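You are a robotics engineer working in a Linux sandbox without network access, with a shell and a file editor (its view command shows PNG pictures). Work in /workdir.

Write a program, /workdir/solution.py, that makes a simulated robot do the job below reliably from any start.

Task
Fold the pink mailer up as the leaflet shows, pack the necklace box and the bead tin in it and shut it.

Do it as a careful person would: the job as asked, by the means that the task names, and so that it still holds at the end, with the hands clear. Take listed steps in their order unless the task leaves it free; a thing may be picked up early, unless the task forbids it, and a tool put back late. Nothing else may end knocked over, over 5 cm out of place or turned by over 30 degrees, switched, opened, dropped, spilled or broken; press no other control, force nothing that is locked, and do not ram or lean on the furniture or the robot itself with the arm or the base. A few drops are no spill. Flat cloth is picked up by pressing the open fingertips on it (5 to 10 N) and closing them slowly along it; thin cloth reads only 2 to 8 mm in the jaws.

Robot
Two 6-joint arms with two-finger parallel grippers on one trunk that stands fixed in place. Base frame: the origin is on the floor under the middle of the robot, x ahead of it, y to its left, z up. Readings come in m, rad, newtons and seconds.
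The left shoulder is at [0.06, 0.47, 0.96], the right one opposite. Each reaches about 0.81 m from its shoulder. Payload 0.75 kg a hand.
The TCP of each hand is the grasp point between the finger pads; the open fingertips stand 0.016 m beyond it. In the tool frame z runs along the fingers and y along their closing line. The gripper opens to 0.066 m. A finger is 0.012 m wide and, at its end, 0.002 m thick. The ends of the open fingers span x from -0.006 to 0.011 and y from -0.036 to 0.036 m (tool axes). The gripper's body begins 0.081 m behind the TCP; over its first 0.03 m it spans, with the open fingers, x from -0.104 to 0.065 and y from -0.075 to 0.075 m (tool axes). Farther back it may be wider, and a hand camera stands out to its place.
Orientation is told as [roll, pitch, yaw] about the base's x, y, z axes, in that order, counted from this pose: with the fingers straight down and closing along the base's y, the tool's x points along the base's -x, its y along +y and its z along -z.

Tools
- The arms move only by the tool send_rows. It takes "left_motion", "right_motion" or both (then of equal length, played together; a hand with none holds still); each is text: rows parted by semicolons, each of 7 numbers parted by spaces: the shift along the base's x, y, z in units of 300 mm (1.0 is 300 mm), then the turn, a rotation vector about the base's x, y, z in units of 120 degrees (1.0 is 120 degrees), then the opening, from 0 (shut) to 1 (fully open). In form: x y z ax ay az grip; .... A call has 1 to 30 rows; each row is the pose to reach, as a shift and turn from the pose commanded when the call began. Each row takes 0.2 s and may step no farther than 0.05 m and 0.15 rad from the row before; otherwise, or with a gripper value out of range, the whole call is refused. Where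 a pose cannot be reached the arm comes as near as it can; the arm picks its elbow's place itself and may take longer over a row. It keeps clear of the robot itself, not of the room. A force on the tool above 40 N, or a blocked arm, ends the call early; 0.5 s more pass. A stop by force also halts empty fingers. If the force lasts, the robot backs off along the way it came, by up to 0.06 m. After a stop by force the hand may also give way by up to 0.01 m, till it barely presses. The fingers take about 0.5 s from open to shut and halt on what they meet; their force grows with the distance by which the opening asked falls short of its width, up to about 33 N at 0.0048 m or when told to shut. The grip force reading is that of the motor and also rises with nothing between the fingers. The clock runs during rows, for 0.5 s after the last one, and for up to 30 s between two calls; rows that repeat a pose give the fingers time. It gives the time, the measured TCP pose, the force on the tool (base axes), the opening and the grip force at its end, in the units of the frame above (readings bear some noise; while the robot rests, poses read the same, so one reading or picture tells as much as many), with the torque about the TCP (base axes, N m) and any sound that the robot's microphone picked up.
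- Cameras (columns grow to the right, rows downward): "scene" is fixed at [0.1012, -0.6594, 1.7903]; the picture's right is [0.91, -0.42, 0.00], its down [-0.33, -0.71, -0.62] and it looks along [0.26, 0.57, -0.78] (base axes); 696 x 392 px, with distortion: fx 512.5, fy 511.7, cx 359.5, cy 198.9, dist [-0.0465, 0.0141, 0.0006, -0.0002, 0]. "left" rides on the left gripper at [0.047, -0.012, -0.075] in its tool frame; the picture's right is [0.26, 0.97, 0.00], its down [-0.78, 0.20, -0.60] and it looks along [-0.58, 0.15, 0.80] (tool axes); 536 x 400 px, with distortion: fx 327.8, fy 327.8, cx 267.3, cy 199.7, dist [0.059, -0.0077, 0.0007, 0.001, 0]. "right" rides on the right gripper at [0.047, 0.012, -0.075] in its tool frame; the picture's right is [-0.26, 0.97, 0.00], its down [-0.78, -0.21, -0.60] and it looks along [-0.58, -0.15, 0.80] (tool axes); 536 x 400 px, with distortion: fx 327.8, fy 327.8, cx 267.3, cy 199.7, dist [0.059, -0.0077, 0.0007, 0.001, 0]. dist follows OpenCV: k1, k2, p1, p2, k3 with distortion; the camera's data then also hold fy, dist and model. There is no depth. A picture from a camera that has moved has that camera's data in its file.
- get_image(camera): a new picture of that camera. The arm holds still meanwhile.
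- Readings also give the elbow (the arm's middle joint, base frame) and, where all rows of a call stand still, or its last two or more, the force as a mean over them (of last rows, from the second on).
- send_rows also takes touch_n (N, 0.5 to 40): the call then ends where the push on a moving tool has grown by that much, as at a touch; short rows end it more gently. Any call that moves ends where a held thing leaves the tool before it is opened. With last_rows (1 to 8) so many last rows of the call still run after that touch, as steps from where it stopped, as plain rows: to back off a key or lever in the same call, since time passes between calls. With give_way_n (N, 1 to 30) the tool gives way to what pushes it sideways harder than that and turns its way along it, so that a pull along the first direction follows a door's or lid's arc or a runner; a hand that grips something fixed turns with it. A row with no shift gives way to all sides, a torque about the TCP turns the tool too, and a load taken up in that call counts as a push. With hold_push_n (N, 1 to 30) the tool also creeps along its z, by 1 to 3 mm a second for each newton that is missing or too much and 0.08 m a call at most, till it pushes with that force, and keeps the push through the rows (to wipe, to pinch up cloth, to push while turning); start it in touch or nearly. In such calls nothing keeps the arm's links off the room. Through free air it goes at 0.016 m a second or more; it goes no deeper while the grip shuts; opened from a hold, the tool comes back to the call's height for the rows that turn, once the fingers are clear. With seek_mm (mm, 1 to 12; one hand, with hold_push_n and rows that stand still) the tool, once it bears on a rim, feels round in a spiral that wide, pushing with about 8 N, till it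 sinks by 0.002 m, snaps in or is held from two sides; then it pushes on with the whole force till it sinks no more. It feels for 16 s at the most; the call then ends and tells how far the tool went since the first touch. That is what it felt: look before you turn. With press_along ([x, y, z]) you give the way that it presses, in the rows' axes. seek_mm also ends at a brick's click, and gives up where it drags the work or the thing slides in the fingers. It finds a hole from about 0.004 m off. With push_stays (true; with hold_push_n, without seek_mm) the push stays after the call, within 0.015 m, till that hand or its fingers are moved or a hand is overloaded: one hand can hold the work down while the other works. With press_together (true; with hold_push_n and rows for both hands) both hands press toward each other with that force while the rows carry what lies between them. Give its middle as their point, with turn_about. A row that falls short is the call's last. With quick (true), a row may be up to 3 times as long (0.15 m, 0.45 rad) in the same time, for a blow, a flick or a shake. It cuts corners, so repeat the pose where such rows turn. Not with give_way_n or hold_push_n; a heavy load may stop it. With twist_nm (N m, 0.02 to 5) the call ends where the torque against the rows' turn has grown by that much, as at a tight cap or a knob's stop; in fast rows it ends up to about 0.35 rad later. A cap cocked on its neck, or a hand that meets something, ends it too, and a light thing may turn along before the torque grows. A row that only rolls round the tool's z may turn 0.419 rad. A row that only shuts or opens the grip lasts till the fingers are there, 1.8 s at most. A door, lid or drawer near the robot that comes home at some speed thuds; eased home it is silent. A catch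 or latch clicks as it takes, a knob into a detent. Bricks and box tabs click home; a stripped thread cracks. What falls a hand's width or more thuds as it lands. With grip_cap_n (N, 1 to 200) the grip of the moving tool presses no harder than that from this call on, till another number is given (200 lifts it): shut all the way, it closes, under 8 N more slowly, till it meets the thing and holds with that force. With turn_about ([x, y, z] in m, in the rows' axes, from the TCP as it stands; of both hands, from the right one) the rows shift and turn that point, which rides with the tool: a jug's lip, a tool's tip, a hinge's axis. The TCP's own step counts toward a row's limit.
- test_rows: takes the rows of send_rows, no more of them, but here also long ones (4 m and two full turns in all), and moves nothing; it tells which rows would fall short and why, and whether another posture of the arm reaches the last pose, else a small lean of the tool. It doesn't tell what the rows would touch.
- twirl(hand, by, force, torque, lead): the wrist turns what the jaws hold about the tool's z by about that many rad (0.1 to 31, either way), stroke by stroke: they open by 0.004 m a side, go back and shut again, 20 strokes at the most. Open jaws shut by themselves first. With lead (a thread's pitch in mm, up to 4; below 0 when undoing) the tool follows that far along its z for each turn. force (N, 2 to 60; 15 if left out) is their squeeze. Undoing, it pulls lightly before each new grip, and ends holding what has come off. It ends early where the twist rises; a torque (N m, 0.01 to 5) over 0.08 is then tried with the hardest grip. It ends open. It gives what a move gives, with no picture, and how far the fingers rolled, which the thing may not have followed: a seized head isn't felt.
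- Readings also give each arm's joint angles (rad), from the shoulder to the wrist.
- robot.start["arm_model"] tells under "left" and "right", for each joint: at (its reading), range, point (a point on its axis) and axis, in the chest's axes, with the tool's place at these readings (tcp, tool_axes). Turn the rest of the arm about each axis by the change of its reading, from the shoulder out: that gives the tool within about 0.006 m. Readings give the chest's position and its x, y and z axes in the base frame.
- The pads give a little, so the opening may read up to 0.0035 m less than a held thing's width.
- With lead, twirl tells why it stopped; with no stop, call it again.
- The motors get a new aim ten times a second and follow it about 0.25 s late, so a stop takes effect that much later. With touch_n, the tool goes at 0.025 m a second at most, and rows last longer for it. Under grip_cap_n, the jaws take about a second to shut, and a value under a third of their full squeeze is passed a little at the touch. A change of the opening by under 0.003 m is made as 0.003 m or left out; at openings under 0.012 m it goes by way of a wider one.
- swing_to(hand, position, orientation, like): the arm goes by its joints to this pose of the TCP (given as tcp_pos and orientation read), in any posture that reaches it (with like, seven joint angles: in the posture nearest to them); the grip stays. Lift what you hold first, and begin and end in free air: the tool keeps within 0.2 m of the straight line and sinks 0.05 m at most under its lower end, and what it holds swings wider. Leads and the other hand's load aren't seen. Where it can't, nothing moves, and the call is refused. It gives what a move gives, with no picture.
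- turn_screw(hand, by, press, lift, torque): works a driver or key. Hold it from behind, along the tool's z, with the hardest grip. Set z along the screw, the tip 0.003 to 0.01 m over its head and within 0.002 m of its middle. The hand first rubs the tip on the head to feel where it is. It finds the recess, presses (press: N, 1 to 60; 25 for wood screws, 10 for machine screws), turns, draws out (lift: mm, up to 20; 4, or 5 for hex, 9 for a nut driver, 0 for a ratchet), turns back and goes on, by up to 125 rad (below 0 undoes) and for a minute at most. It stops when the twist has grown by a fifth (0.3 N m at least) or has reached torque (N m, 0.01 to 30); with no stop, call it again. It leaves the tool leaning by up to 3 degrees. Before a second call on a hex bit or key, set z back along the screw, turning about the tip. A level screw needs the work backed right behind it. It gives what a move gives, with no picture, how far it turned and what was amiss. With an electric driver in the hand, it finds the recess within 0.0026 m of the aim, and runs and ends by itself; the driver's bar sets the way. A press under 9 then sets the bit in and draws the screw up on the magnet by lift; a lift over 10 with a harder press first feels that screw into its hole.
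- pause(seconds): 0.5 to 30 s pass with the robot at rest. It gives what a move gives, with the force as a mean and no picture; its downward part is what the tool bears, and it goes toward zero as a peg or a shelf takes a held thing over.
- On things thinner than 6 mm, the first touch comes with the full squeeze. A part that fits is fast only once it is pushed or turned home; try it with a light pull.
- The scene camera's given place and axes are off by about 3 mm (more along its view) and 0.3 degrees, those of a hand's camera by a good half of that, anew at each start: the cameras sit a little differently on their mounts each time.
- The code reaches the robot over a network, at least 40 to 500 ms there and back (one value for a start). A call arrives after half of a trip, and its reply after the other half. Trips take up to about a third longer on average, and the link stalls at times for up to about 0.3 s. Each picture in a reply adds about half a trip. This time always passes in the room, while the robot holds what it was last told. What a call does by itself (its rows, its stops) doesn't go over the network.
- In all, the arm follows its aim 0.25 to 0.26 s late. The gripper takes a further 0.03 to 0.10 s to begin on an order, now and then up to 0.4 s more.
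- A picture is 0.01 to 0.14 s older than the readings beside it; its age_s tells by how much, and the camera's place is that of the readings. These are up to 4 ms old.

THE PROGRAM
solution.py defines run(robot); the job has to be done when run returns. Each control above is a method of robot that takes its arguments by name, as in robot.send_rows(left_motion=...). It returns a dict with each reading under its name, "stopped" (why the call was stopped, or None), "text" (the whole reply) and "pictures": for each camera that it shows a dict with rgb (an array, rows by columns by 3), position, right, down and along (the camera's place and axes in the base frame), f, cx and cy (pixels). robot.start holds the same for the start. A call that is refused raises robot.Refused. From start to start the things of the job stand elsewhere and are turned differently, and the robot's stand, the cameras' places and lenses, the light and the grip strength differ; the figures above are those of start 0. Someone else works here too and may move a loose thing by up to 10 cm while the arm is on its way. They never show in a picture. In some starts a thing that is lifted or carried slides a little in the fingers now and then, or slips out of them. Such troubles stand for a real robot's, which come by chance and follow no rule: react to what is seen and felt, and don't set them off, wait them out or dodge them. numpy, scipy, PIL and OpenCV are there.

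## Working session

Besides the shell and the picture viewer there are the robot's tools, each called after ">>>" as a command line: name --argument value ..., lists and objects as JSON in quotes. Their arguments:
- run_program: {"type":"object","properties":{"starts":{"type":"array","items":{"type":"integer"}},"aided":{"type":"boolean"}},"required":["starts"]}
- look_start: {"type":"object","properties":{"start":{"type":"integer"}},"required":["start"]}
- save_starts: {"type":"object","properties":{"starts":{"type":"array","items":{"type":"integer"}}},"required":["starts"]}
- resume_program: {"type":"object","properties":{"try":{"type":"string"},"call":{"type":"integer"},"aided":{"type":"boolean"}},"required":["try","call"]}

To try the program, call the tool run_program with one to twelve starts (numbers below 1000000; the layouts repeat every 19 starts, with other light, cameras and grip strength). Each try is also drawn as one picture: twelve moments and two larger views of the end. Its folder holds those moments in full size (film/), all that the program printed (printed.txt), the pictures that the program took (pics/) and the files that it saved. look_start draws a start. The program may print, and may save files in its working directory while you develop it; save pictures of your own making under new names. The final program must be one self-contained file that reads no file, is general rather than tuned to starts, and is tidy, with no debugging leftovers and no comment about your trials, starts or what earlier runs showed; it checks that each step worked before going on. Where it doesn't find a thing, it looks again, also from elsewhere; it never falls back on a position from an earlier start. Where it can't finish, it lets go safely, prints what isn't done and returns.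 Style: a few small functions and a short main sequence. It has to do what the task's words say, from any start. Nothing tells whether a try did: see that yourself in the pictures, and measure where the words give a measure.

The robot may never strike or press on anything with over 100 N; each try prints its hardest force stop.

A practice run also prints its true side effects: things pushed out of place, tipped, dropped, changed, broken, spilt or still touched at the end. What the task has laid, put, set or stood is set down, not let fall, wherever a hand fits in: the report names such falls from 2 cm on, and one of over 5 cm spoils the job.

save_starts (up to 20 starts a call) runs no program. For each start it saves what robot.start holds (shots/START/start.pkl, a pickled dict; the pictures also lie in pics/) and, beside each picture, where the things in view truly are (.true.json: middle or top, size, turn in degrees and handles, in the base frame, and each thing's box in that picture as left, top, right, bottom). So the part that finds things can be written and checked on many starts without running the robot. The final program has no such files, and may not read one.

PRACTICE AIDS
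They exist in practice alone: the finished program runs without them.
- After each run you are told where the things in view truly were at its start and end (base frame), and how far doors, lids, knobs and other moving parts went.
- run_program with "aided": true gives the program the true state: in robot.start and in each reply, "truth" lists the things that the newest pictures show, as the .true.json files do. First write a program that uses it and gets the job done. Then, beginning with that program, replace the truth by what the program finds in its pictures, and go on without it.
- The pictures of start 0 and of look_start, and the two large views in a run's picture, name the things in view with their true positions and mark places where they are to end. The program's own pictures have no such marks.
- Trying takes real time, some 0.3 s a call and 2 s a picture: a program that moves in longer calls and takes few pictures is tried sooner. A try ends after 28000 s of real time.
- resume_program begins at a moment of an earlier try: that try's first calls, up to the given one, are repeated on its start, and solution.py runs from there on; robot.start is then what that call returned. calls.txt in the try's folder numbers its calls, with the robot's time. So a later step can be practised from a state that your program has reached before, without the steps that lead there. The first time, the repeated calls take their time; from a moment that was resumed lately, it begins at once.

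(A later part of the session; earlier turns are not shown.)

```bash
cd /workdir && ls && wc -l src/*.py harness.py
```

```text
__pycache__
arm.py
build.sh
calls.py
card.py
core.py
crop.py
dev.py
dry.py
ex.py
flatfit.py
go.sh
harness.py
kin.py
lab.py
lay.py
main.py
mont.py
old
ops.py
ov.py
pics
pics.py
plan.py
rect.py
runs
shots
show.sh
solution.py
src
srch.py
st
start0
t.py
t2.py
t3.py
t4.py
t5.py
t6.py
t7.py
top.py
v
x
  343 src/p1_arm.py
   93 src/p2_model.py
  273 src/p3_sight.py
  162 src/p4_bench.py
  597 src/p5_work.py
   95 src/p6_main.py
  110 harness.py
 1673 total
```

```bash
cd /workdir && cat src/p1_arm.py src/p2_model.py
```

```text
"""Folds a roll-end mailer from its flat blank, packs the necklace box and the bead tin, and shuts it.

Lengths are in mm and forces in N. Joint angles are in rad, all other angles in degrees.
"""
import re
from itertools import product, repeat as repeated

import cv2
import numpy as np
from scipy.spatial.transform import Rotation


class Unfinished(Exception):
    """A step could not be done."""


# ------------------------------------------------------------------ geometry

TABLE = 740.0
ALONG, ACROSS, UP = np.eye(3)
DOWN_TOOL = np.diag([-1.0, 1.0, -1.0])


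def unit(v):
    return np.asarray(v, float) / np.linalg.norm(v)


def rot(vec):
    return cv2.Rodrigues(np.asarray(vec, float))[0]


def turn(axis, deg):
    return rot(np.radians(deg) * unit(axis))


def turn_between(A, B):
    return Rotation.from_matrix(B[:3, :3] @ A[:3, :3].T).as_rotvec()


def frame(R=np.eye(3), p=(0, 0, 0)):
    T = np.zeros(R.shape[:-2] + (4, 4))
    T[..., :3, :3], T[..., :3, 3], T[..., 3, 3] = R, p, 1
    return T


def on_table(x, y, yaw, height=0):
    return frame(turn(UP, yaw), (x, y, TABLE + height))


def inv(T):
    return np.linalg.inv(T)


def apply(T, P):
    """Moves points by a pose, or by each of a stack of poses."""
    P = np.asarray(P, float)
    return P @ np.swapaxes(T[..., :3, :3], -1, -2) + (T[..., :3, 3] if P.ndim == 1 else T[..., None, :3, 3])


def shifted(T, by):
    return frame(p=by) @ T


def backed(T, by):
    return T @ frame(p=(0, 0, -by))


def blend(A, B, t):
    return frame(rot(t * turn_between(A, B)) @ A[:3, :3], A[:3, 3] + t * (B[:3, 3] - A[:3, 3]))


def lean(azimuth, tilt, roll=0):
    """Fingers point down, leaning by tilt towards azimuth. At roll 0 they close level, the camera underneath."""
    return turn(UP, azimuth) @ turn(ACROSS, -tilt) @ turn(UP, roll) @ DOWN_TOOL


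def placed(R, point, local):
    """The pose of orientation R that puts its point `local` at `point`."""
    return frame(R, np.asarray(point, float) - R @ np.asarray(local, float))


def lattice(low, high, n):
    return np.array(list(product(*np.linspace(low, high, n).T)))


LEANS = np.array([lean(az, tilt, roll - az)
                  for tilt in (12, 24, 34, 44, 54) for az in range(-180, 180, 15) for roll in range(-180, 180, 20)])


# ------------------------------------------------------------------ the arms

UPPER_ARM, FOREARM, HAND, JAWS = np.array([59.6, 0.0, 300.0]), 300.0, 199.8, 66.0
UPPER_LEN, UPPER_SKEW = np.linalg.norm(UPPER_ARM), np.arctan2(59.6, 300.0)
Q_LOW = np.array([-2.95, -1.75, UPPER_SKEW + 0.25, -2.95, 0.1, -2.9])
Q_HIGH = np.array([2.95, 1.18, 3.0, 2.95, 2.1, 2.9])
STIFFNESS = np.array([80, 280, 220, 60, 40, 12.0]) * 1e3
FRICTION = np.array([0.0045, 0.011, 0.006, 0.003, 0.002, 0.004])
TIP = np.array([4.0, 0.0, 15.0])
# Behind the fingers the hand is made of boxes (tool frame): rail, two cameras, wrist.
BODY = np.array([[(-35, -75, -105), (22, 75, -81)], [(-105, -23, -140), (-30, 23, -90)],
                 [(30, -26, -100), (65, 26, -68)], [(-32, -35, -230), (32, 35, -100)]])
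BODY_CORNERS = np.vstack([lattice(*box, 2) for box in BODY])
# The hands work between the robot's own stand and the back of the table.
STAND_X, STAND_Z, BACK_X, BACK_Z = 180.0, 842.0, 640.0, 1010.0
STAND_EDGE = np.array([(STAND_X, y, STAND_Z) for y in range(-500, 600, 18)])


def fingertip(side, gap=JAWS):
    return TIP + side * gap / 2 * ACROSS


def finger_points(side, gap):
    """Points all over one finger, which thickens towards its root."""
    return np.array([(x, side * (gap / 2 + y), 15 - k) for k in range(0, 91, 15) for c in [min(k, 57)]
                     for x in (-1 - 0.4 * c, 9 + 0.23 * c) for y in (0, 2 + 0.48 * c)])


def shoulder(side):
    return np.array([60.0, 470.0 * side, 960.0])


def forward(side, q):
    upper = rot(-side * q[0] * UP) @ rot(q[1] * ACROSS)
    fore = upper @ rot(q[2] * ACROSS)
    R = fore @ rot(-side * q[3] * UP) @ rot(q[4] * ACROSS) @ rot(-side * q[5] * UP)
    return frame(R, shoulder(side) + upper @ UPPER_ARM + fore[:, 2] * FOREARM + R[:, 2] * HAND)


def joints_for(side, T):
    """The joint angles for a pose, or for a stack of poses. Out of reach, the elbow angle turns negative."""
    x, y, z = np.moveaxis(T[..., :3, 3] - T[..., :3, 2] * HAND - shoulder(side), -1, 0)
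    waist = np.arctan2(y, x)
    c = (x * x + y * y + z * z - UPPER_LEN ** 2 - FOREARM ** 2) / (2 * UPPER_LEN * FOREARM)
    bend = np.arccos(np.clip(c, -1, 1))
    lift = np.arctan2(np.hypot(x, y), z) - np.arctan2(FOREARM * np.sin(bend), UPPER_LEN + FOREARM * np.cos(bend))
    fore = Rotation.from_euler("ZY", np.stack([waist, lift + bend], -1).reshape(-1, 2)).inv().as_matrix()
    W = fore.reshape(T[..., :3, :3].shape) @ T[..., :3, :3]
    return np.stack([-side * waist, lift - UPPER_SKEW, bend + UPPER_SKEW - 5 * np.maximum(c - 1, 0),
                     -side * np.arctan2(W[..., 1, 2], W[..., 0, 2]), np.arccos(np.clip(W[..., 2, 2], -1, 1)),
                     -side * np.arctan2(W[..., 2, 1], -W[..., 2, 0])], -1)


def slack(q):
    return np.minimum(q - Q_LOW, Q_HIGH - q).min(-1)


def sag(q):
    fore = FOREARM * np.sin(q[1] + q[2])
    return np.array([0, 42e-6 * (UPPER_LEN * np.sin(q[1] + UPPER_SKEW) + fore), 36e-6 * fore, 0, 0, 0])


def tool_axes(T, points):
    return np.moveaxis(apply(inv(T), points).astype(np.float32), -1, 0)


def finger_room(T, points, gap=0):
    """How far the fingers keep from the points."""
    x, y, z = tool_axes(T, points)
    k = np.clip(15 - z, 0, 57)
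    return np.max([np.abs(y) - gap / 2 - 2 - 0.46 * k, x - 9 - 0.21 * k, -1 - 0.37 * k - x, z - 15, -81 - z], 0).min(-1)


def body_room(T, points):
    """How far the rest of the hand keeps from the points, the table and the ends of the work space."""
    P = tool_axes(T, np.vstack([points, STAND_EDGE]))
    rooms = [np.max([np.maximum(a - p, p - b) for p, a, b in zip(P, *box.tolist())], 0).min(-1) for box in BODY]
    x, _, z = np.moveaxis(apply(T, BODY_CORNERS), -1, 0)
    walls = np.min([z - TABLE, np.maximum(x - STAND_X, z - STAND_Z), np.maximum(BACK_X - x, z - BACK_Z)], 0)
    return np.min(rooms + [walls.min(-1)], 0)


def clearance(T, points, gap):
    return np.min([finger_room(T, points, gap), body_room(T, points), T[..., 2, 3] - TABLE - 15], 0)


def short(have, want):
    return np.maximum(0, want - have)


def strain(side, T, points, gap=0):
    """The cost of poses: it grows as the joints near their limits and the hand nears the points."""
    s, b = slack(joints_for(side, T)), body_room(T, points)
    return (300 * short(s, 0.3) ** 2 + 1000 * short(s, 0.05) + short(b, 25) ** 2 / 40 + 5 * short(b, 6)
            + short(finger_room(T, points, gap), 8) ** 2 / 8)


class Arm:
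    """One arm, steered by where its tool truly is: joint offsets, sag and friction are made up for."""

    def __init__(self, robot, name):
        self.robot, self.name, self.side = robot, name, 1 if name == "left" else -1
        self.offset, self.drag, self.load = np.zeros((3, 6))
        self.lag = np.stack([np.zeros(6), FRICTION], 1)  # per joint: steady droop, friction
        self.lag_cov = np.array([np.diag([0.005, 0.3 * f]) ** 2 for f in FRICTION])
        self.grip, self.push, self.contact, self.clicks, self.other = 1.0, np.zeros(3), TIP, 0, None
        self.take(robot.start)
        self.resync()
        self.mount = inv(self.read) @ camera_pose(robot.start["pictures"][name])

    def take(self, reply):
        R = Rotation.from_euler("xyz", reply[self.name + "_orientation"]).as_matrix() @ DOWN_TOOL
        self.read = frame(R, np.array(reply[self.name + "_tcp_pos"]) * 1e3)
        q, fine = np.delete(reply[self.name + "_joint angles"], 2), joints_for(self.side, self.read)
        self.q = (q + fine) / 2 if np.abs(fine - q).max() < 0.01 else q
        self.elbow, self.gap = np.array(reply[self.name + "_elbow"]) * 1e3, reply[self.name + "_finger_gap"] * 1e3

    def resync(self):
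        self.sent, self.aim, self.q_aim = self.read, self.pose(), self.q + self.offset

    def set_offset(self, offset):
        self.q_aim = self.q_aim + offset - self.offset
        self.offset, self.aim = offset, forward(self.side, self.q_aim)

    def pose(self):
        return forward(self.side, self.q + self.offset)

    def tip(self):
        return apply(self.pose(), self.contact)

    def parts(self):
        """Clouds of points, each of which fills a convex part of the hand or the forearm."""
        T = self.pose()
        spine = np.linspace(backed(T, HAND)[:3, 3], self.elbow, 8)
        hand = [lattice(*box, 4) for box in BODY] + [finger_points(side, self.gap) for side in (1, -1)]
        return [apply(T, P) for P in hand] + [(spine[:, None] + lattice([-32] * 3, [32] * 3, 2)).reshape(-1, 3)]

    def jacobian(self, q):
        here, *moved = [apply(forward(self.side, q + step), self.contact) for step in np.eye(7, 6, -1) * 1e-6]
        return (moved - here) / 1e-6

    def command(self, T, push):
        """The pose to ask for, so that the tool gets to T and pushes with that force."""
        q = joints_for(self.side, T)
        load = self.jacobian(q) @ push / STIFFNESS if push.any() else np.zeros(6)
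        self.drag = np.clip(self.drag + (q + load - self.q_aim - self.load) / 0.0015, -1, 1)
        self.q_aim, self.load, self.aim, self.push = q, load, T, push
        return forward(self.side, q - self.offset - sag(q) + self.lag[:, 0] + self.drag * self.lag[:, 1] + load)

    def commands(self, way, step, swing):
        """Cuts waypoints, each a pose or (pose, grip, push), into pairs of pose and grip."""
        for point in way:
            A, g0, f0 = self.aim, self.grip, self.push
            B, g, f = (point + (None,))[:3] if isinstance(point, tuple) else (point, None, None)
            g, f = g0 if g is None else g, f0 if f is None else np.array(f, float)
            n = max(np.linalg.norm(B[:3, 3] - A[:3, 3]) / step, np.linalg.norm(f - f0) / 3,
                    np.degrees(np.linalg.norm(turn_between(A, B))) / swing, 1)
            for t in np.linspace(0, 1, int(np.ceil(n - 1e-6)) + 1)[1:]:
                self.grip = g0 + (g - g0) * t
                yield self.command(blend(A, B, t), f0 + (f - f0) * t), self.grip

    def send(self, todo, **options):
        """Takes one call's worth of rows from the list and plays them."""
        start, rows = self.sent, []
        while todo and len(rows) < 30:
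            T, grip = todo[0]
            n = max(np.linalg.norm(T[:3, 3] - self.sent[:3, 3]) / 46, np.linalg.norm(turn_between(self.sent, T)) / 0.14)
            self.sent = blend(self.sent, T, 1 / np.ceil(n)) if n > 1 else todo.pop(0)[0]
            rows.append((self.sent, grip))
        numbers = [[*(T[:3, 3] - start[:3, 3]) / 300, *turn_between(start, T) / np.radians(120), g] for T, g in rows]
        text = ";".join(" ".join(f"{x:.5f}" for x in row) for row in numbers)
        reply = self.robot.send_rows(**{self.name + "_motion": text}, **options)
        self.take(reply)
        self.clicks += reply["text"].count("click")
        return reply, rows

    def go(self, *way, step=30, swing=6, **options):
        """Follows the waypoints and tells whether it got through. Card that springs off the fingers is no stop."""
        todo = list(self.commands(way, step, swing))
        while todo:
            reply, rows = self.send(todo, **options)
            if reply["stopped"]:
                self.other.push_again(reply)
            if "left the tool" in reply["text"]:
                self.sent, row = self.read, re.search(r"in row (\d+)", reply["text"])
                todo[:0] = rows[int(row[1]) - 1 if row else -1:]
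            elif reply["stopped"] or "out of reach" in reply["text"]:
                self.resync()
                return False
        return True

    def push_again(self, reply):
        """A stop of either arm ends the push of both: takes it up again."""
        self.take(reply)
        self.sent = self.read
        if self.push.any():
            self.send([(self.command(self.aim, self.push), self.grip)])

    def learn_lag(self):
        miss = np.clip(self.q_aim - self.offset - self.q, -0.02, 0.02)
        for j in np.flatnonzero(np.abs(self.drag) == 1):
            h, P = np.array([1.0, self.drag[j]]), self.lag_cov[j] + np.diag([0.002 ** 2, 0.0003 ** 2])
            gain = P @ h / (h @ P @ h + 0.0015 ** 2)
            self.lag[j] += gain * miss[j]
            self.lag_cov[j] = P - np.outer(gain, h @ P)

    def reach(self, *way, within=1.2, **options):
        """Goes through free air, then corrects until the contact point is where it should be."""
        through = self.go(*way, **options)
        for _ in range(3 * through):
            self.learn_lag()
            if np.linalg.norm(self.tip() - apply(self.aim, self.contact)) < within:
                break
            self.q_aim = self.q + self.offset
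            self.go(self.aim)
        return through

    def bear(self, force):
        """From a touch: stays where it has got to and presses down with this force."""
        self.aim = shifted(self.aim, UP * (self.tip() - apply(self.aim, self.contact)))
        self.q_aim = joints_for(self.side, self.aim)
        self.go((self.aim, None, -force * UP))

    def set_grip(self, grip, **options):
        self.go((self.aim, grip), **options)

    def let_go(self, grip=None, by=70):
        """Ends the push, opens the jaws and draws the fingers straight back."""
        self.go((self.aim, grip, (0, 0, 0)), grip_cap_n=200)
        self.go(backed(self.aim, by), step=15)

    def swing_to(self, T):
        self.sent = self.command(T, np.zeros(3))
        angles = Rotation.from_matrix(self.sent[:3, :3] @ DOWN_TOOL).as_euler("xyz")
        self.take(self.robot.swing_to(hand=self.name, position=(self.sent[:3, 3] / 1e3).tolist(), orientation=angles.tolist(),
                                      like=np.insert(self.q_aim - self.offset, 2, 0).tolist()))

    def route(self, T, points):
        """The way to a pose, straight in the joints between two raised postures, that keeps best clear of the points."""
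        def raised(q):
            A, (back, up) = forward(self.side, q), np.array([(70, 0), (0, 70), (90, 90), (0, 170), (120, 220)]).T
            poses = np.array([shifted(backed(A, b), u * UP) for b, u in zip(back, up)])
            return [q, *np.clip(joints_for(self.side, poses), Q_LOW + (0, 0, 0.3, 0, 0.2, 0), Q_HIGH)]

        def leg(a, b):
            return [forward(self.side, q) for q in np.linspace(a, b, int(np.abs(b - a).max() / 0.09) + 2)[1:]]

        def cost(a, b):
            return (1 + short(clearance(np.array(leg(a, b)), points, self.gap), 50) ** 2 / 20).sum()

        start, goal = self.q_aim, joints_for(self.side, T)
        outs, ins = [(cost(start, q), q) for q in raised(start)], [(cost(q, goal), q) for q in raised(goal)]
        _, a, b = min(((c + cost(a, b) + d, a, b) for c, a in outs for d, b in ins), key=lambda way: way[0])
        return leg(start, a) + leg(a, b) + leg(b, goal)


# ------------------------------------------------------------------ the mailer and the things to pack
# The mailer's frame lies on the table under the middle of its base: u towards the lid, v to the left.

CARD = 2.8
BACK, FRONT, LEFT, RIGHT = 1, -1, 1, -1
WALL, HAND_NAME = {BACK: "back", FRONT: "front"}, {LEFT: "left", RIGHT: "right"}


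def part(kind, side):
    return f"{HAND_NAME[side]}_{kind}"


def ear_of(end, side):
    return part(WALL[end] + "_ear", side)


def both_sides(half):
    return half + [(u, -v) for u, v in half[::-1]]


def both_ends(half):
    return half + [(-u, v) for u, v in half[::-1]]


def side_panels(side):
    def mirrored(outline, end=1):
        return [(u * end, v * side) for u, v in outline]

    ear = [(63.5, 95), (63.5, 152), (106, 152), (121.1, 127), (121.2, 95)]
    wing = [(126, 86.7), (129, 98.6), (134.5, 109), (144.2, 118.8), (158.3, 130.6), (178, 141), (217, 141), (236, 86.7)]
    inner = both_ends([(58, 168.2), (55, 229), (44, 229), (43, 231.3), (22, 231.3), (21, 229)])
    rows = [("front_ear", "front", mirrored(ear, FRONT)), ("back_ear", "back", mirrored(ear)),
            ("outer", "base", mirrored(both_ends([(62.3, 98.4), (62.3, 161.5)]))),
            ("top", part("outer", side), mirrored(both_ends([(58.2, 161.3), (58.2, 168.2)]))),
            ("inner", part("top", side), mirrored(inner)), ("wing", "lid", mirrored(wing))]
    return {part(kind, side): (parent, (0, side), outline) for kind, parent, outline in rows}


# name: (parent, direction away from the crease, outline, which begins on the crease)
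PANELS = {
    "base": (None, (1, 0), both_sides([(61.5, 98.4), (-61.5, 98.4)])),
    "front": ("base", (-1, 0), both_sides([(-61.5, 95), (-124, 95), (-124, 11), (-117, 8), (-113.5, 3)])),
    "back": ("base", (1, 0), both_sides([(61.5, 95), (124.3, 95)])),
    "lid": ("back", (1, 0), both_sides([(124.3, 86.7), (244, 86.7)])),
    "flap": ("lid", (1, 0), both_sides([(244, 83), (281, 82), (291, 79), (298, 72), (301, 62)])),
    **side_panels(LEFT), **side_panels(RIGHT),
}
CREASES = list(PANELS)[1:]
SLOTS = [[(a, s * 88.8), (b, s * 88.8), (b, s * 93.8), (a, s * 93.8)] for s in (1, -1) for a, b in ((20, 45), (-45, -20))]
BOX, TIN, BOARD = "necklace box", "bead tin", "board"
SIZE = {BOX: (95, 50, 20), TIN: (52, 52, 18), BOARD: (200, 140, 8)}


def panel_frames(fold):
    """For each panel, the motion from the flat blank to its folded place."""
    F = {"base": np.eye(4)}
    for name in CREASES:
        parent, (du, dv), outline = PANELS[name]
        hinge = (*outline[0], CARD / 2)
        F[name] = F[parent] @ placed(rot(np.radians(fold.get(name, 0.0)) * np.array([dv, -du, 0])), hinge, hinge)
    return F


def rim_points(outline, step):
    P = np.array(outline, float)
    return np.vstack([np.linspace(a, b, int(np.linalg.norm(b - a) / step) + 1, endpoint=False)
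                      for a, b in zip(P, np.roll(P, -1, 0))])


def panel_points(name, step, height=CARD / 2):
    P = np.array(PANELS[name][2], np.float32)
    grid = product(*[np.arange(a, b, step).tolist() for a, b in zip(P.min(0), P.max(0))])
    inside = [g for g in grid if cv2.pointPolygonTest(P, g, False) > 0]
    return np.insert(np.vstack(inside + [rim_points(P, step)]), 2, height, 1)


PANEL_POINTS = {name: panel_points(name, 14) for name in PANELS}


def mailer_points(fold, skip=()):
    return np.vstack([apply(F, PANEL_POINTS[name]) for name, F in panel_frames(fold).items() if name not in skip])


def thing_points(name, T):
    a, b, height = SIZE[name]
    return apply(T, [(x, y, height) for x, y in lattice((-a / 2, -b / 2), (a / 2, b / 2), a // 25 + 2)])


def strip_fold(side, outer, top):
    """The three panels of a side wall; the narrow top and the inner wall bend alike."""
    return {part("outer", side): outer, part("top", side): top, part("inner", side): top}
```

```bash
cd /workdir && cat src/p3_sight.py
```

```text
# ------------------------------------------------------------------ seeing
# The mailer's state is one vector: x, y and yaw of its base, then the angle of each crease.

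def camera_pose(pic):
    u, _, vt = np.linalg.svd(np.array([pic["right"], pic["down"], pic["along"]]).T)
    return frame(u @ vt, np.array(pic["position"]) * 1e3)


def project(lens, X):
    z = np.maximum(X[..., 2], 1.0)
    x, y = X[..., 0] / z, X[..., 1] / z
    k1, k2, p1, p2, k3 = lens["dist"]
    r2 = np.minimum(x * x + y * y, 2)
    d = 1 + r2 * (k1 + r2 * (k2 + r2 * k3))
    return np.stack([lens["f"] * (x * d + 2 * p1 * x * y + p2 * (r2 + 2 * x * x)) + lens["cx"],
                     lens["fy"] * (y * d + p1 * (r2 + 2 * y * y) + 2 * p2 * x * y) + lens["cy"]], -1)


def sample(image, pixels):
    """The image at these (fractional) pixels; zero beyond its border."""
    grid = pixels.reshape(len(pixels), -1, 2).astype(np.float32)
    return cv2.remap(image, grid, None, cv2.INTER_LINEAR).reshape(pixels.shape[:-1] + image.shape[2:])


def open_sight(arm, lens, camera, gap):
    """An image that is 1 where neither the arm's own fingers nor the other arm stand in the camera's way."""
    sight = np.ones(lens["rgb"].shape[:2], np.float32)
    fingers = [apply(inv(arm.mount), finger_points(side, gap)) for side in (1, -1)]
    for X in fingers + [apply(inv(camera), P) for P in arm.other.parts()]:
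        if (X[:, 2] > 8).any():
            hull = cv2.convexHull(project(lens, X[X[:, 2] > 8]).astype(np.int32))
            cv2.fillConvexPoly(sight, hull, 0)
    return cv2.erode(sight, np.ones((15, 15), np.uint8), borderValue=0)


def edge_model(step=6):
    """Points along the outlines: their panel, their place, the way into the card, and the crease they lie on, if any."""
    rows = []
    for name, outline, solid in [(name, PANELS[name][2], 1) for name in PANELS] + [("base", slot, -1) for slot in SLOTS]:
        P = np.array(outline, np.float32)
        sense = solid * np.sign(cv2.contourArea(P, True))
        for a, b in zip(P, np.roll(P, -1, 0)):
            n, d = int(np.linalg.norm(b - a) / step + 0.3), unit(b - a)
            on = [k for k, crease in enumerate(CREASES) for parent, out, line in [PANELS[crease]]
                  if name in (crease, parent) and np.abs((np.array([a, b]) - line[0]) @ out).max() < 0.5]
            rows += [(list(PANELS).index(name), *(a + (k + 0.5) / n * (b - a)), 0, -sense * d[1], sense * d[0], 0, (on + [-1])[0])
                     for k in range(n)]
    rows = np.array(rows)
    return rows[:, 0].astype(int), rows[:, 1:4], rows[:, 4:7], rows[:, 7].astype(int)


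def panel_map():
    """The flat blank as an image of panel numbers."""
    image = np.full((600, 700), 255, np.uint8)
    for k, (_, _, outline) in enumerate(PANELS.values()):
        cv2.fillPoly(image, [np.rint(np.array(outline) + 300).astype(np.int32)], k)
    return image


EDGE_PANEL, EDGE_AT, EDGE_INWARD, EDGE_CREASE = edge_model()
PANEL_MAP = panel_map()


def panel_poses(state):
    return on_table(*state[:3]) @ np.array(list(panel_frames(dict(zip(CREASES, state[3:]))).values()))


def carried(T, panel, P):
    """Each point moved by the pose of its panel."""
    T = np.take(T, panel, -3)
    return (T[..., :3, :3] * P[:, None]).sum(-1) + T[..., :3, 3]


def edges_in_sight(T, state, lens, sight):
    """For panel poses in the camera's frame: panel, place, pixel and outward normal of the edge points that show."""
    eyes = inv(T)[:, :3, 3]
    P = EDGE_AT + np.outer(eyes[EDGE_PANEL, 2] > CARD / 2, CARD * UP)
    ray = eyes[EDGE_PANEL] - P
    ok = (np.abs(ray[:, 2]) > 0.1 * np.linalg.norm(ray, axis=1)) & ((EDGE_CREASE < 0) | (np.abs(state[3:][EDGE_CREASE]) > 25))
    X = carried(T, EDGE_PANEL, P)
    pixel = project(lens, X)
    ok &= (X[:, 2] > 30) & (sample(sight, pixel) > 0.99)
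    panel, P, inward, pixel = EDGE_PANEL[ok], P[ok], EDGE_INWARD[ok], pixel[ok]
    inside = carried(T, panel, P + 2.5 * inward)
    rays = apply(inv(T), inside) - eyes[:, None]
    share = (CARD / 2 - eyes[:, 2:]) / (rays[..., 2] + 1e-9)
    u, v = np.moveaxis(np.clip(eyes[:, None, :2] + share[..., None] * rays[..., :2] + 300.5, 0, (699, 599)).astype(int), -1, 0)
    ok = ~((share > 0) & (share < 0.997) & (PANEL_MAP[v, u] == np.arange(len(T))[:, None])).any(0)
    normal = (project(lens, carried(T, panel, P + np.cross(inward, UP))) - pixel) @ [[0, 1], [-1, 0]]
    normal *= np.sign(((pixel - project(lens, inside)) * normal).sum(1))[:, None] / (np.linalg.norm(normal, axis=1)[:, None] + 1e-9)
    return panel[ok], P[ok], pixel[ok], normal[ok]


def slopes(nudged, edges, lens):
    """How far each edge point moves along its normal in each of a stack of slightly changed panel poses."""
    panel, P, pixel, normal = edges
    return ((project(lens, carried(nudged, panel, P)) - pixel) * normal).sum(-1).T


class View:
    """A picture from a hand camera, with what is needed to lay models over it."""

    def __init__(self, arm):
        self.arm, self.lens = arm, arm.robot.get_image(camera=arm.name)["pictures"][arm.name]
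        self.q = joints_for(arm.side, camera_pose(self.lens) @ inv(arm.mount))
        self.sight = open_sight(arm, self.lens, forward(arm.side, self.q + arm.offset) @ arm.mount, arm.gap)
        self.prepare()

    def prepare(self):
        rgb = cv2.GaussianBlur(self.lens["rgb"].astype(np.float32), (0, 0), 0.7)
        self.logs = np.log(rgb + 14)
        r, g, b = np.moveaxis(self.logs, -1, 0)
        glare = np.clip((262 - rgb[..., 1]) / 90, 0.15, 1)
        self.pink = np.clip(np.minimum(r + b - 2 * g, 2.5 * (r - g)) / glare / 0.3, 0, 1).astype(np.float32)
        self.tones = np.dstack([(r + b - 2 * g) / glare, (r + g + b) / 3]).astype(np.float32)
        self.odds = cv2.resize((2 * self.pink - 1) * self.sight, None, fx=0.25, fy=0.25, interpolation=cv2.INTER_AREA)

    def eye(self, trim, wobble):
        """From the base frame into the camera's, given the arm's trim and this one picture's own error."""
        return inv(forward(self.arm.side, self.q + trim[:6]) @ self.arm.mount @ frame(rot(wobble[3:]), trim[6:] + wobble[:3]))

    def cover(self, corners):
        """For each set of panel corners in the camera's frame: how much more pink than other they would cover."""
        scores, mask = [], np.zeros(self.odds.shape, np.uint8)
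        for pixels in np.rint(project(self.lens, corners) * 4 - 6).astype(np.int32):
            mask[:] = 0
            for a, b in zip(CORNER_SPLIT, CORNER_SPLIT[1:]):
                cv2.fillConvexPoly(mask, pixels[a:b], 1, shift=4)
            scores.append(float((self.odds * mask).sum()))
        return np.array(scores)

    def contrast(self, pixel, normal, along):
        """How much it looks like the card's edge at these distances along the normals."""
        at = pixel[:, None] + normal[:, None] * along[:, None]
        step = normal[:, None] * 1.2
        d = sample(self.tones, at - step) - sample(self.tones, at + step)
        strength = np.hypot(np.maximum(d[..., 0], 0), d[..., 1])
        return strength * sample(self.pink, at - 2.5 * step) * (sample(self.sight, at) > 0.99)

    def edge_offsets(self, edges, span):
        """How far along its normal each edge point finds an edge in the picture, and how clearly."""
        along = np.arange(-span - 1, span + 1.1, 0.5)
        strength = self.contrast(*edges[2:], along)
        a, b, c = strength[:, :-2], strength[:, 1:-1], strength[:, 2:]
        merit = np.tanh(b / 0.2) * ((b >= a) & (b > c)) * (1 - 0.5 * (along[1:-1] / span) ** 2)
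        i, k = np.arange(len(b)), merit.argmax(1)
        a, b, c = a[i, k], b[i, k], c[i, k]
        return along[k + 1] + 0.25 * np.clip((c - a) / (2 * b - a - c + 1e-6), -1, 1), np.clip(merit[i, k], 0, 1) ** 2


CORNERS = [np.insert(cv2.convexHull(np.array(outline, np.float32))[:, 0], 2, CARD / 2, 1) for _, _, outline in PANELS.values()]
CORNER_SPLIT = np.cumsum([0] + [len(c) for c in CORNERS])
CORNER_PANEL, CORNERS = np.repeat(np.arange(len(CORNERS)), np.diff(CORNER_SPLIT)), np.vstack(CORNERS)
STATE = 3 + len(CREASES)
TRIM_SPREAD = np.array([0.02, 0.012, 0.02, 0.05, 0.05, 0.05, 1.5, 1.5, 2.0])  # joint offsets, camera on its mount
WOBBLE_SPREAD = np.array([0.8, 0.8, 0.8, 0.004, 0.004, 0.004])


class Fit:
    """The unknowns of some views: the mailer's state, the trim of both arms, and each picture's wobble."""

    def __init__(self, views, state, spread, trim, trim_cov):
        self.views, self.prior = views, np.r_[state, trim, np.zeros(6 * len(views))]
        self.x = self.prior.copy()
        self.known = np.diag(np.r_[spread, TRIM_SPREAD, TRIM_SPREAD, np.tile(WOBBLE_SPREAD, len(views))] ** -2.0)
        self.known[STATE:STATE + 18, STATE:STATE + 18] = inv(trim_cov)
        self.cov = inv(self.known)

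    def own(self, k):
        """Which unknowns place the camera of view k."""
        return np.r_[STATE + 9 * (self.views[k].arm.side < 0) + np.arange(9), STATE + 18 + 6 * k + np.arange(6)]

    def eye(self, k, x):
        return self.views[k].eye(*np.split(x[self.own(k)], [9]))

    def cover(self, places, which):
        corners = carried(panel_poses(np.r_[0, 0, 0, self.x[3:STATE]]), CORNER_PANEL, CORNERS) - TABLE * UP
        P = apply(np.array([on_table(*place) for place in places]), corners)
        return sum(self.views[k].cover(apply(self.eye(k, self.x), P)) for k in which)

    def best_place(self, which, step, wide=1):
        """Where the mailer best covers the pink of these views, by ever finer search."""
        place = self.x[:3]
        while step > 1.5:
            places = place + lattice([-wide] * 3, [wide] * 3, 2 * wide + 1) * (step, step, step / 3)
            place, step, wide = places[self.cover(places, which).argmax()], step * 0.7, 1
        return place

    def align_views(self):
        """Puts each camera's yet unknown error into its wobble, so that all views agree on the mailer's place."""
        for k in range(len(self.views)):
            eye = self.eye(k, self.x)
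            D = eye @ on_table(*self.x[:3]) @ inv(on_table(*self.best_place([k], 25, 2))) @ inv(eye)
            self.x[self.own(k)[9:]] = np.r_[D[:3, 3], turn_between(np.eye(4), D)]

    def refine(self, spans):
        """Draws the model's edges onto those of the pictures."""
        steps = np.sqrt(1 / np.diag(self.known)).clip(0, 1) * 0.05
        for span in spans:
            nudged = self.x + np.diag(steps)
            poses, moved = panel_poses(self.x), np.array([panel_poses(x) for x in nudged[:STATE]])
            rows = []
            for k, view in enumerate(self.views):
                eye, own = self.eye(k, self.x), self.own(k)
                edges = edges_in_sight(eye @ poses, self.x[:STATE], view.lens, view.sight)
                if len(edges[0]):
                    J = np.zeros((len(edges[0]), len(self.x)))
                    J[:, :STATE] = slopes(eye @ moved, edges, view.lens)
                    J[:, own] = slopes(np.array([self.eye(k, nudged[i]) @ poses for i in own]), edges, view.lens)
                    rows.append((J / steps, *view.edge_offsets(edges, span), edges[0]))
            if not rows:
                return
            J, miss, clear, self.panels = map(np.concatenate, zip(*rows))
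            change = np.zeros(len(self.x))
            for scale in span * np.array([0.8, 0.5, 0.4, 0.4]):
                self.agree = clear / (1 + ((miss - J @ change) / scale) ** 2) ** 2
                weighted = J.T * self.agree / (1.5 * scale) ** 2
                self.cov = inv(weighted @ J + self.known)
                change = self.cov @ (weighted @ miss + self.known @ (self.prior - self.x))
            self.x += change


def rectangle_marks(*sizes):
    """For each side of these rectangles: points on it, each with the direction of its normal."""
    along = np.linspace(-0.42, 0.42, 7)
    return ([[(t * a, s * b / 2, 90) for a, b in sizes for t in along] for s in (1, -1)]
            + [[(s * a / 2, t * b, 0) for a, b in sizes for t in along[::2]] for s in (1, -1)])


def circle_marks(*radii):
    return [[(*turn(UP, a)[:2, 0] * r, a) for r in radii for a in range(start, start + 90, 15)] for start in range(0, 360, 90)]


# How the top of each thing looks: edges, coloured points, the weights of log r, g and b in that colour, plain points
LOOKS = {
    BOX: (rectangle_marks((95, 50), (87, 42)), lattice((-38, -15), (38, 15), 4), (-6, 0, 6),
          [(x, y) for x in range(-36, 37, 9) for y in (-14, 14)]),
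    TIN: (circle_marks(25.5, 20.5), lattice((-12, -12), (12, 12), 4), (-5, 5, 0), []),
    BOARD: (rectangle_marks((188, 128)), lattice((-80, -52), (80, 52), 5), (-4, 0, 4), []),
}


def plan_maps(view, eye, centre, height, half, scale, tint):
    """The picture as from straight above: its edges across each of twelve directions, a colour, and where it is plain."""
    x, y = np.meshgrid(*[np.arange(-half, half + 1) * scale] * 2)
    pixels = project(view.lens, apply(eye, np.dstack([x + centre[0], y + centre[1], 0 * x + TABLE + height])))
    logs = cv2.GaussianBlur(sample(view.logs, pixels), (0, 0), 0.8)
    dy, dx = np.gradient(logs, axis=(0, 1))
    across = np.array([np.linalg.norm(dx * np.cos(a) + dy * np.sin(a), axis=2) for a in np.radians(range(0, 180, 15))])
    edges = np.tanh(np.maximum(across - 2 * np.roll(across, 6, 0), 0) / 0.1)
    maps = np.r_[edges, [np.clip(logs @ tint, -1, 1), 1 - np.tanh(across.max(0) / 0.15)]]
    return maps.astype(np.float32) * (sample(view.sight, pixels) > 0.99)


def match_thing(view, eye, name, centre, foot, radius):
    """The pose near the centre in which the thing best matches the picture, and how well, from 0 to 1."""
    def mean(points, layers, yaw):
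        corners = np.rint(np.array(points)[:, :2] @ turn(UP, yaw)[:2, :2].T / scale).astype(int) + half - n
        return sum(maps[k, y:y + 2 * n + 1, x:x + 2 * n + 1] for (x, y), k in zip(corners, layers)) / len(points)

    def score(yaw):
        edges = np.prod([0.03 + mean(side, [round((a + yaw) / 15) % 12 for _, _, a in side], yaw) for side in sides], 0) ** 0.25
        return edges * (0.3 + 0.7 * mean(coloured, repeated(12), yaw)) * (mean(plain, repeated(13), yaw) if plain else 1)

    sides, coloured, tint, plain = LOOKS[name]
    scale, turns = 3 if name == BOARD else 1, [0] if name == TIN else range(0, 180, 3)
    n, half = int(radius / scale), int((radius + np.hypot(*SIZE[name][:2]) / 2) / scale) + 2
    maps = plan_maps(view, eye, centre, foot + SIZE[name][2], half, scale, tint)
    scores = np.array([score(yaw) for yaw in turns])
    k, y, x = np.unravel_index(scores.argmax(), scores.shape)
    return on_table(centre[0] + (x - n) * scale, centre[1] + (y - n) * scale, turns[k], foot), scores.max()
```

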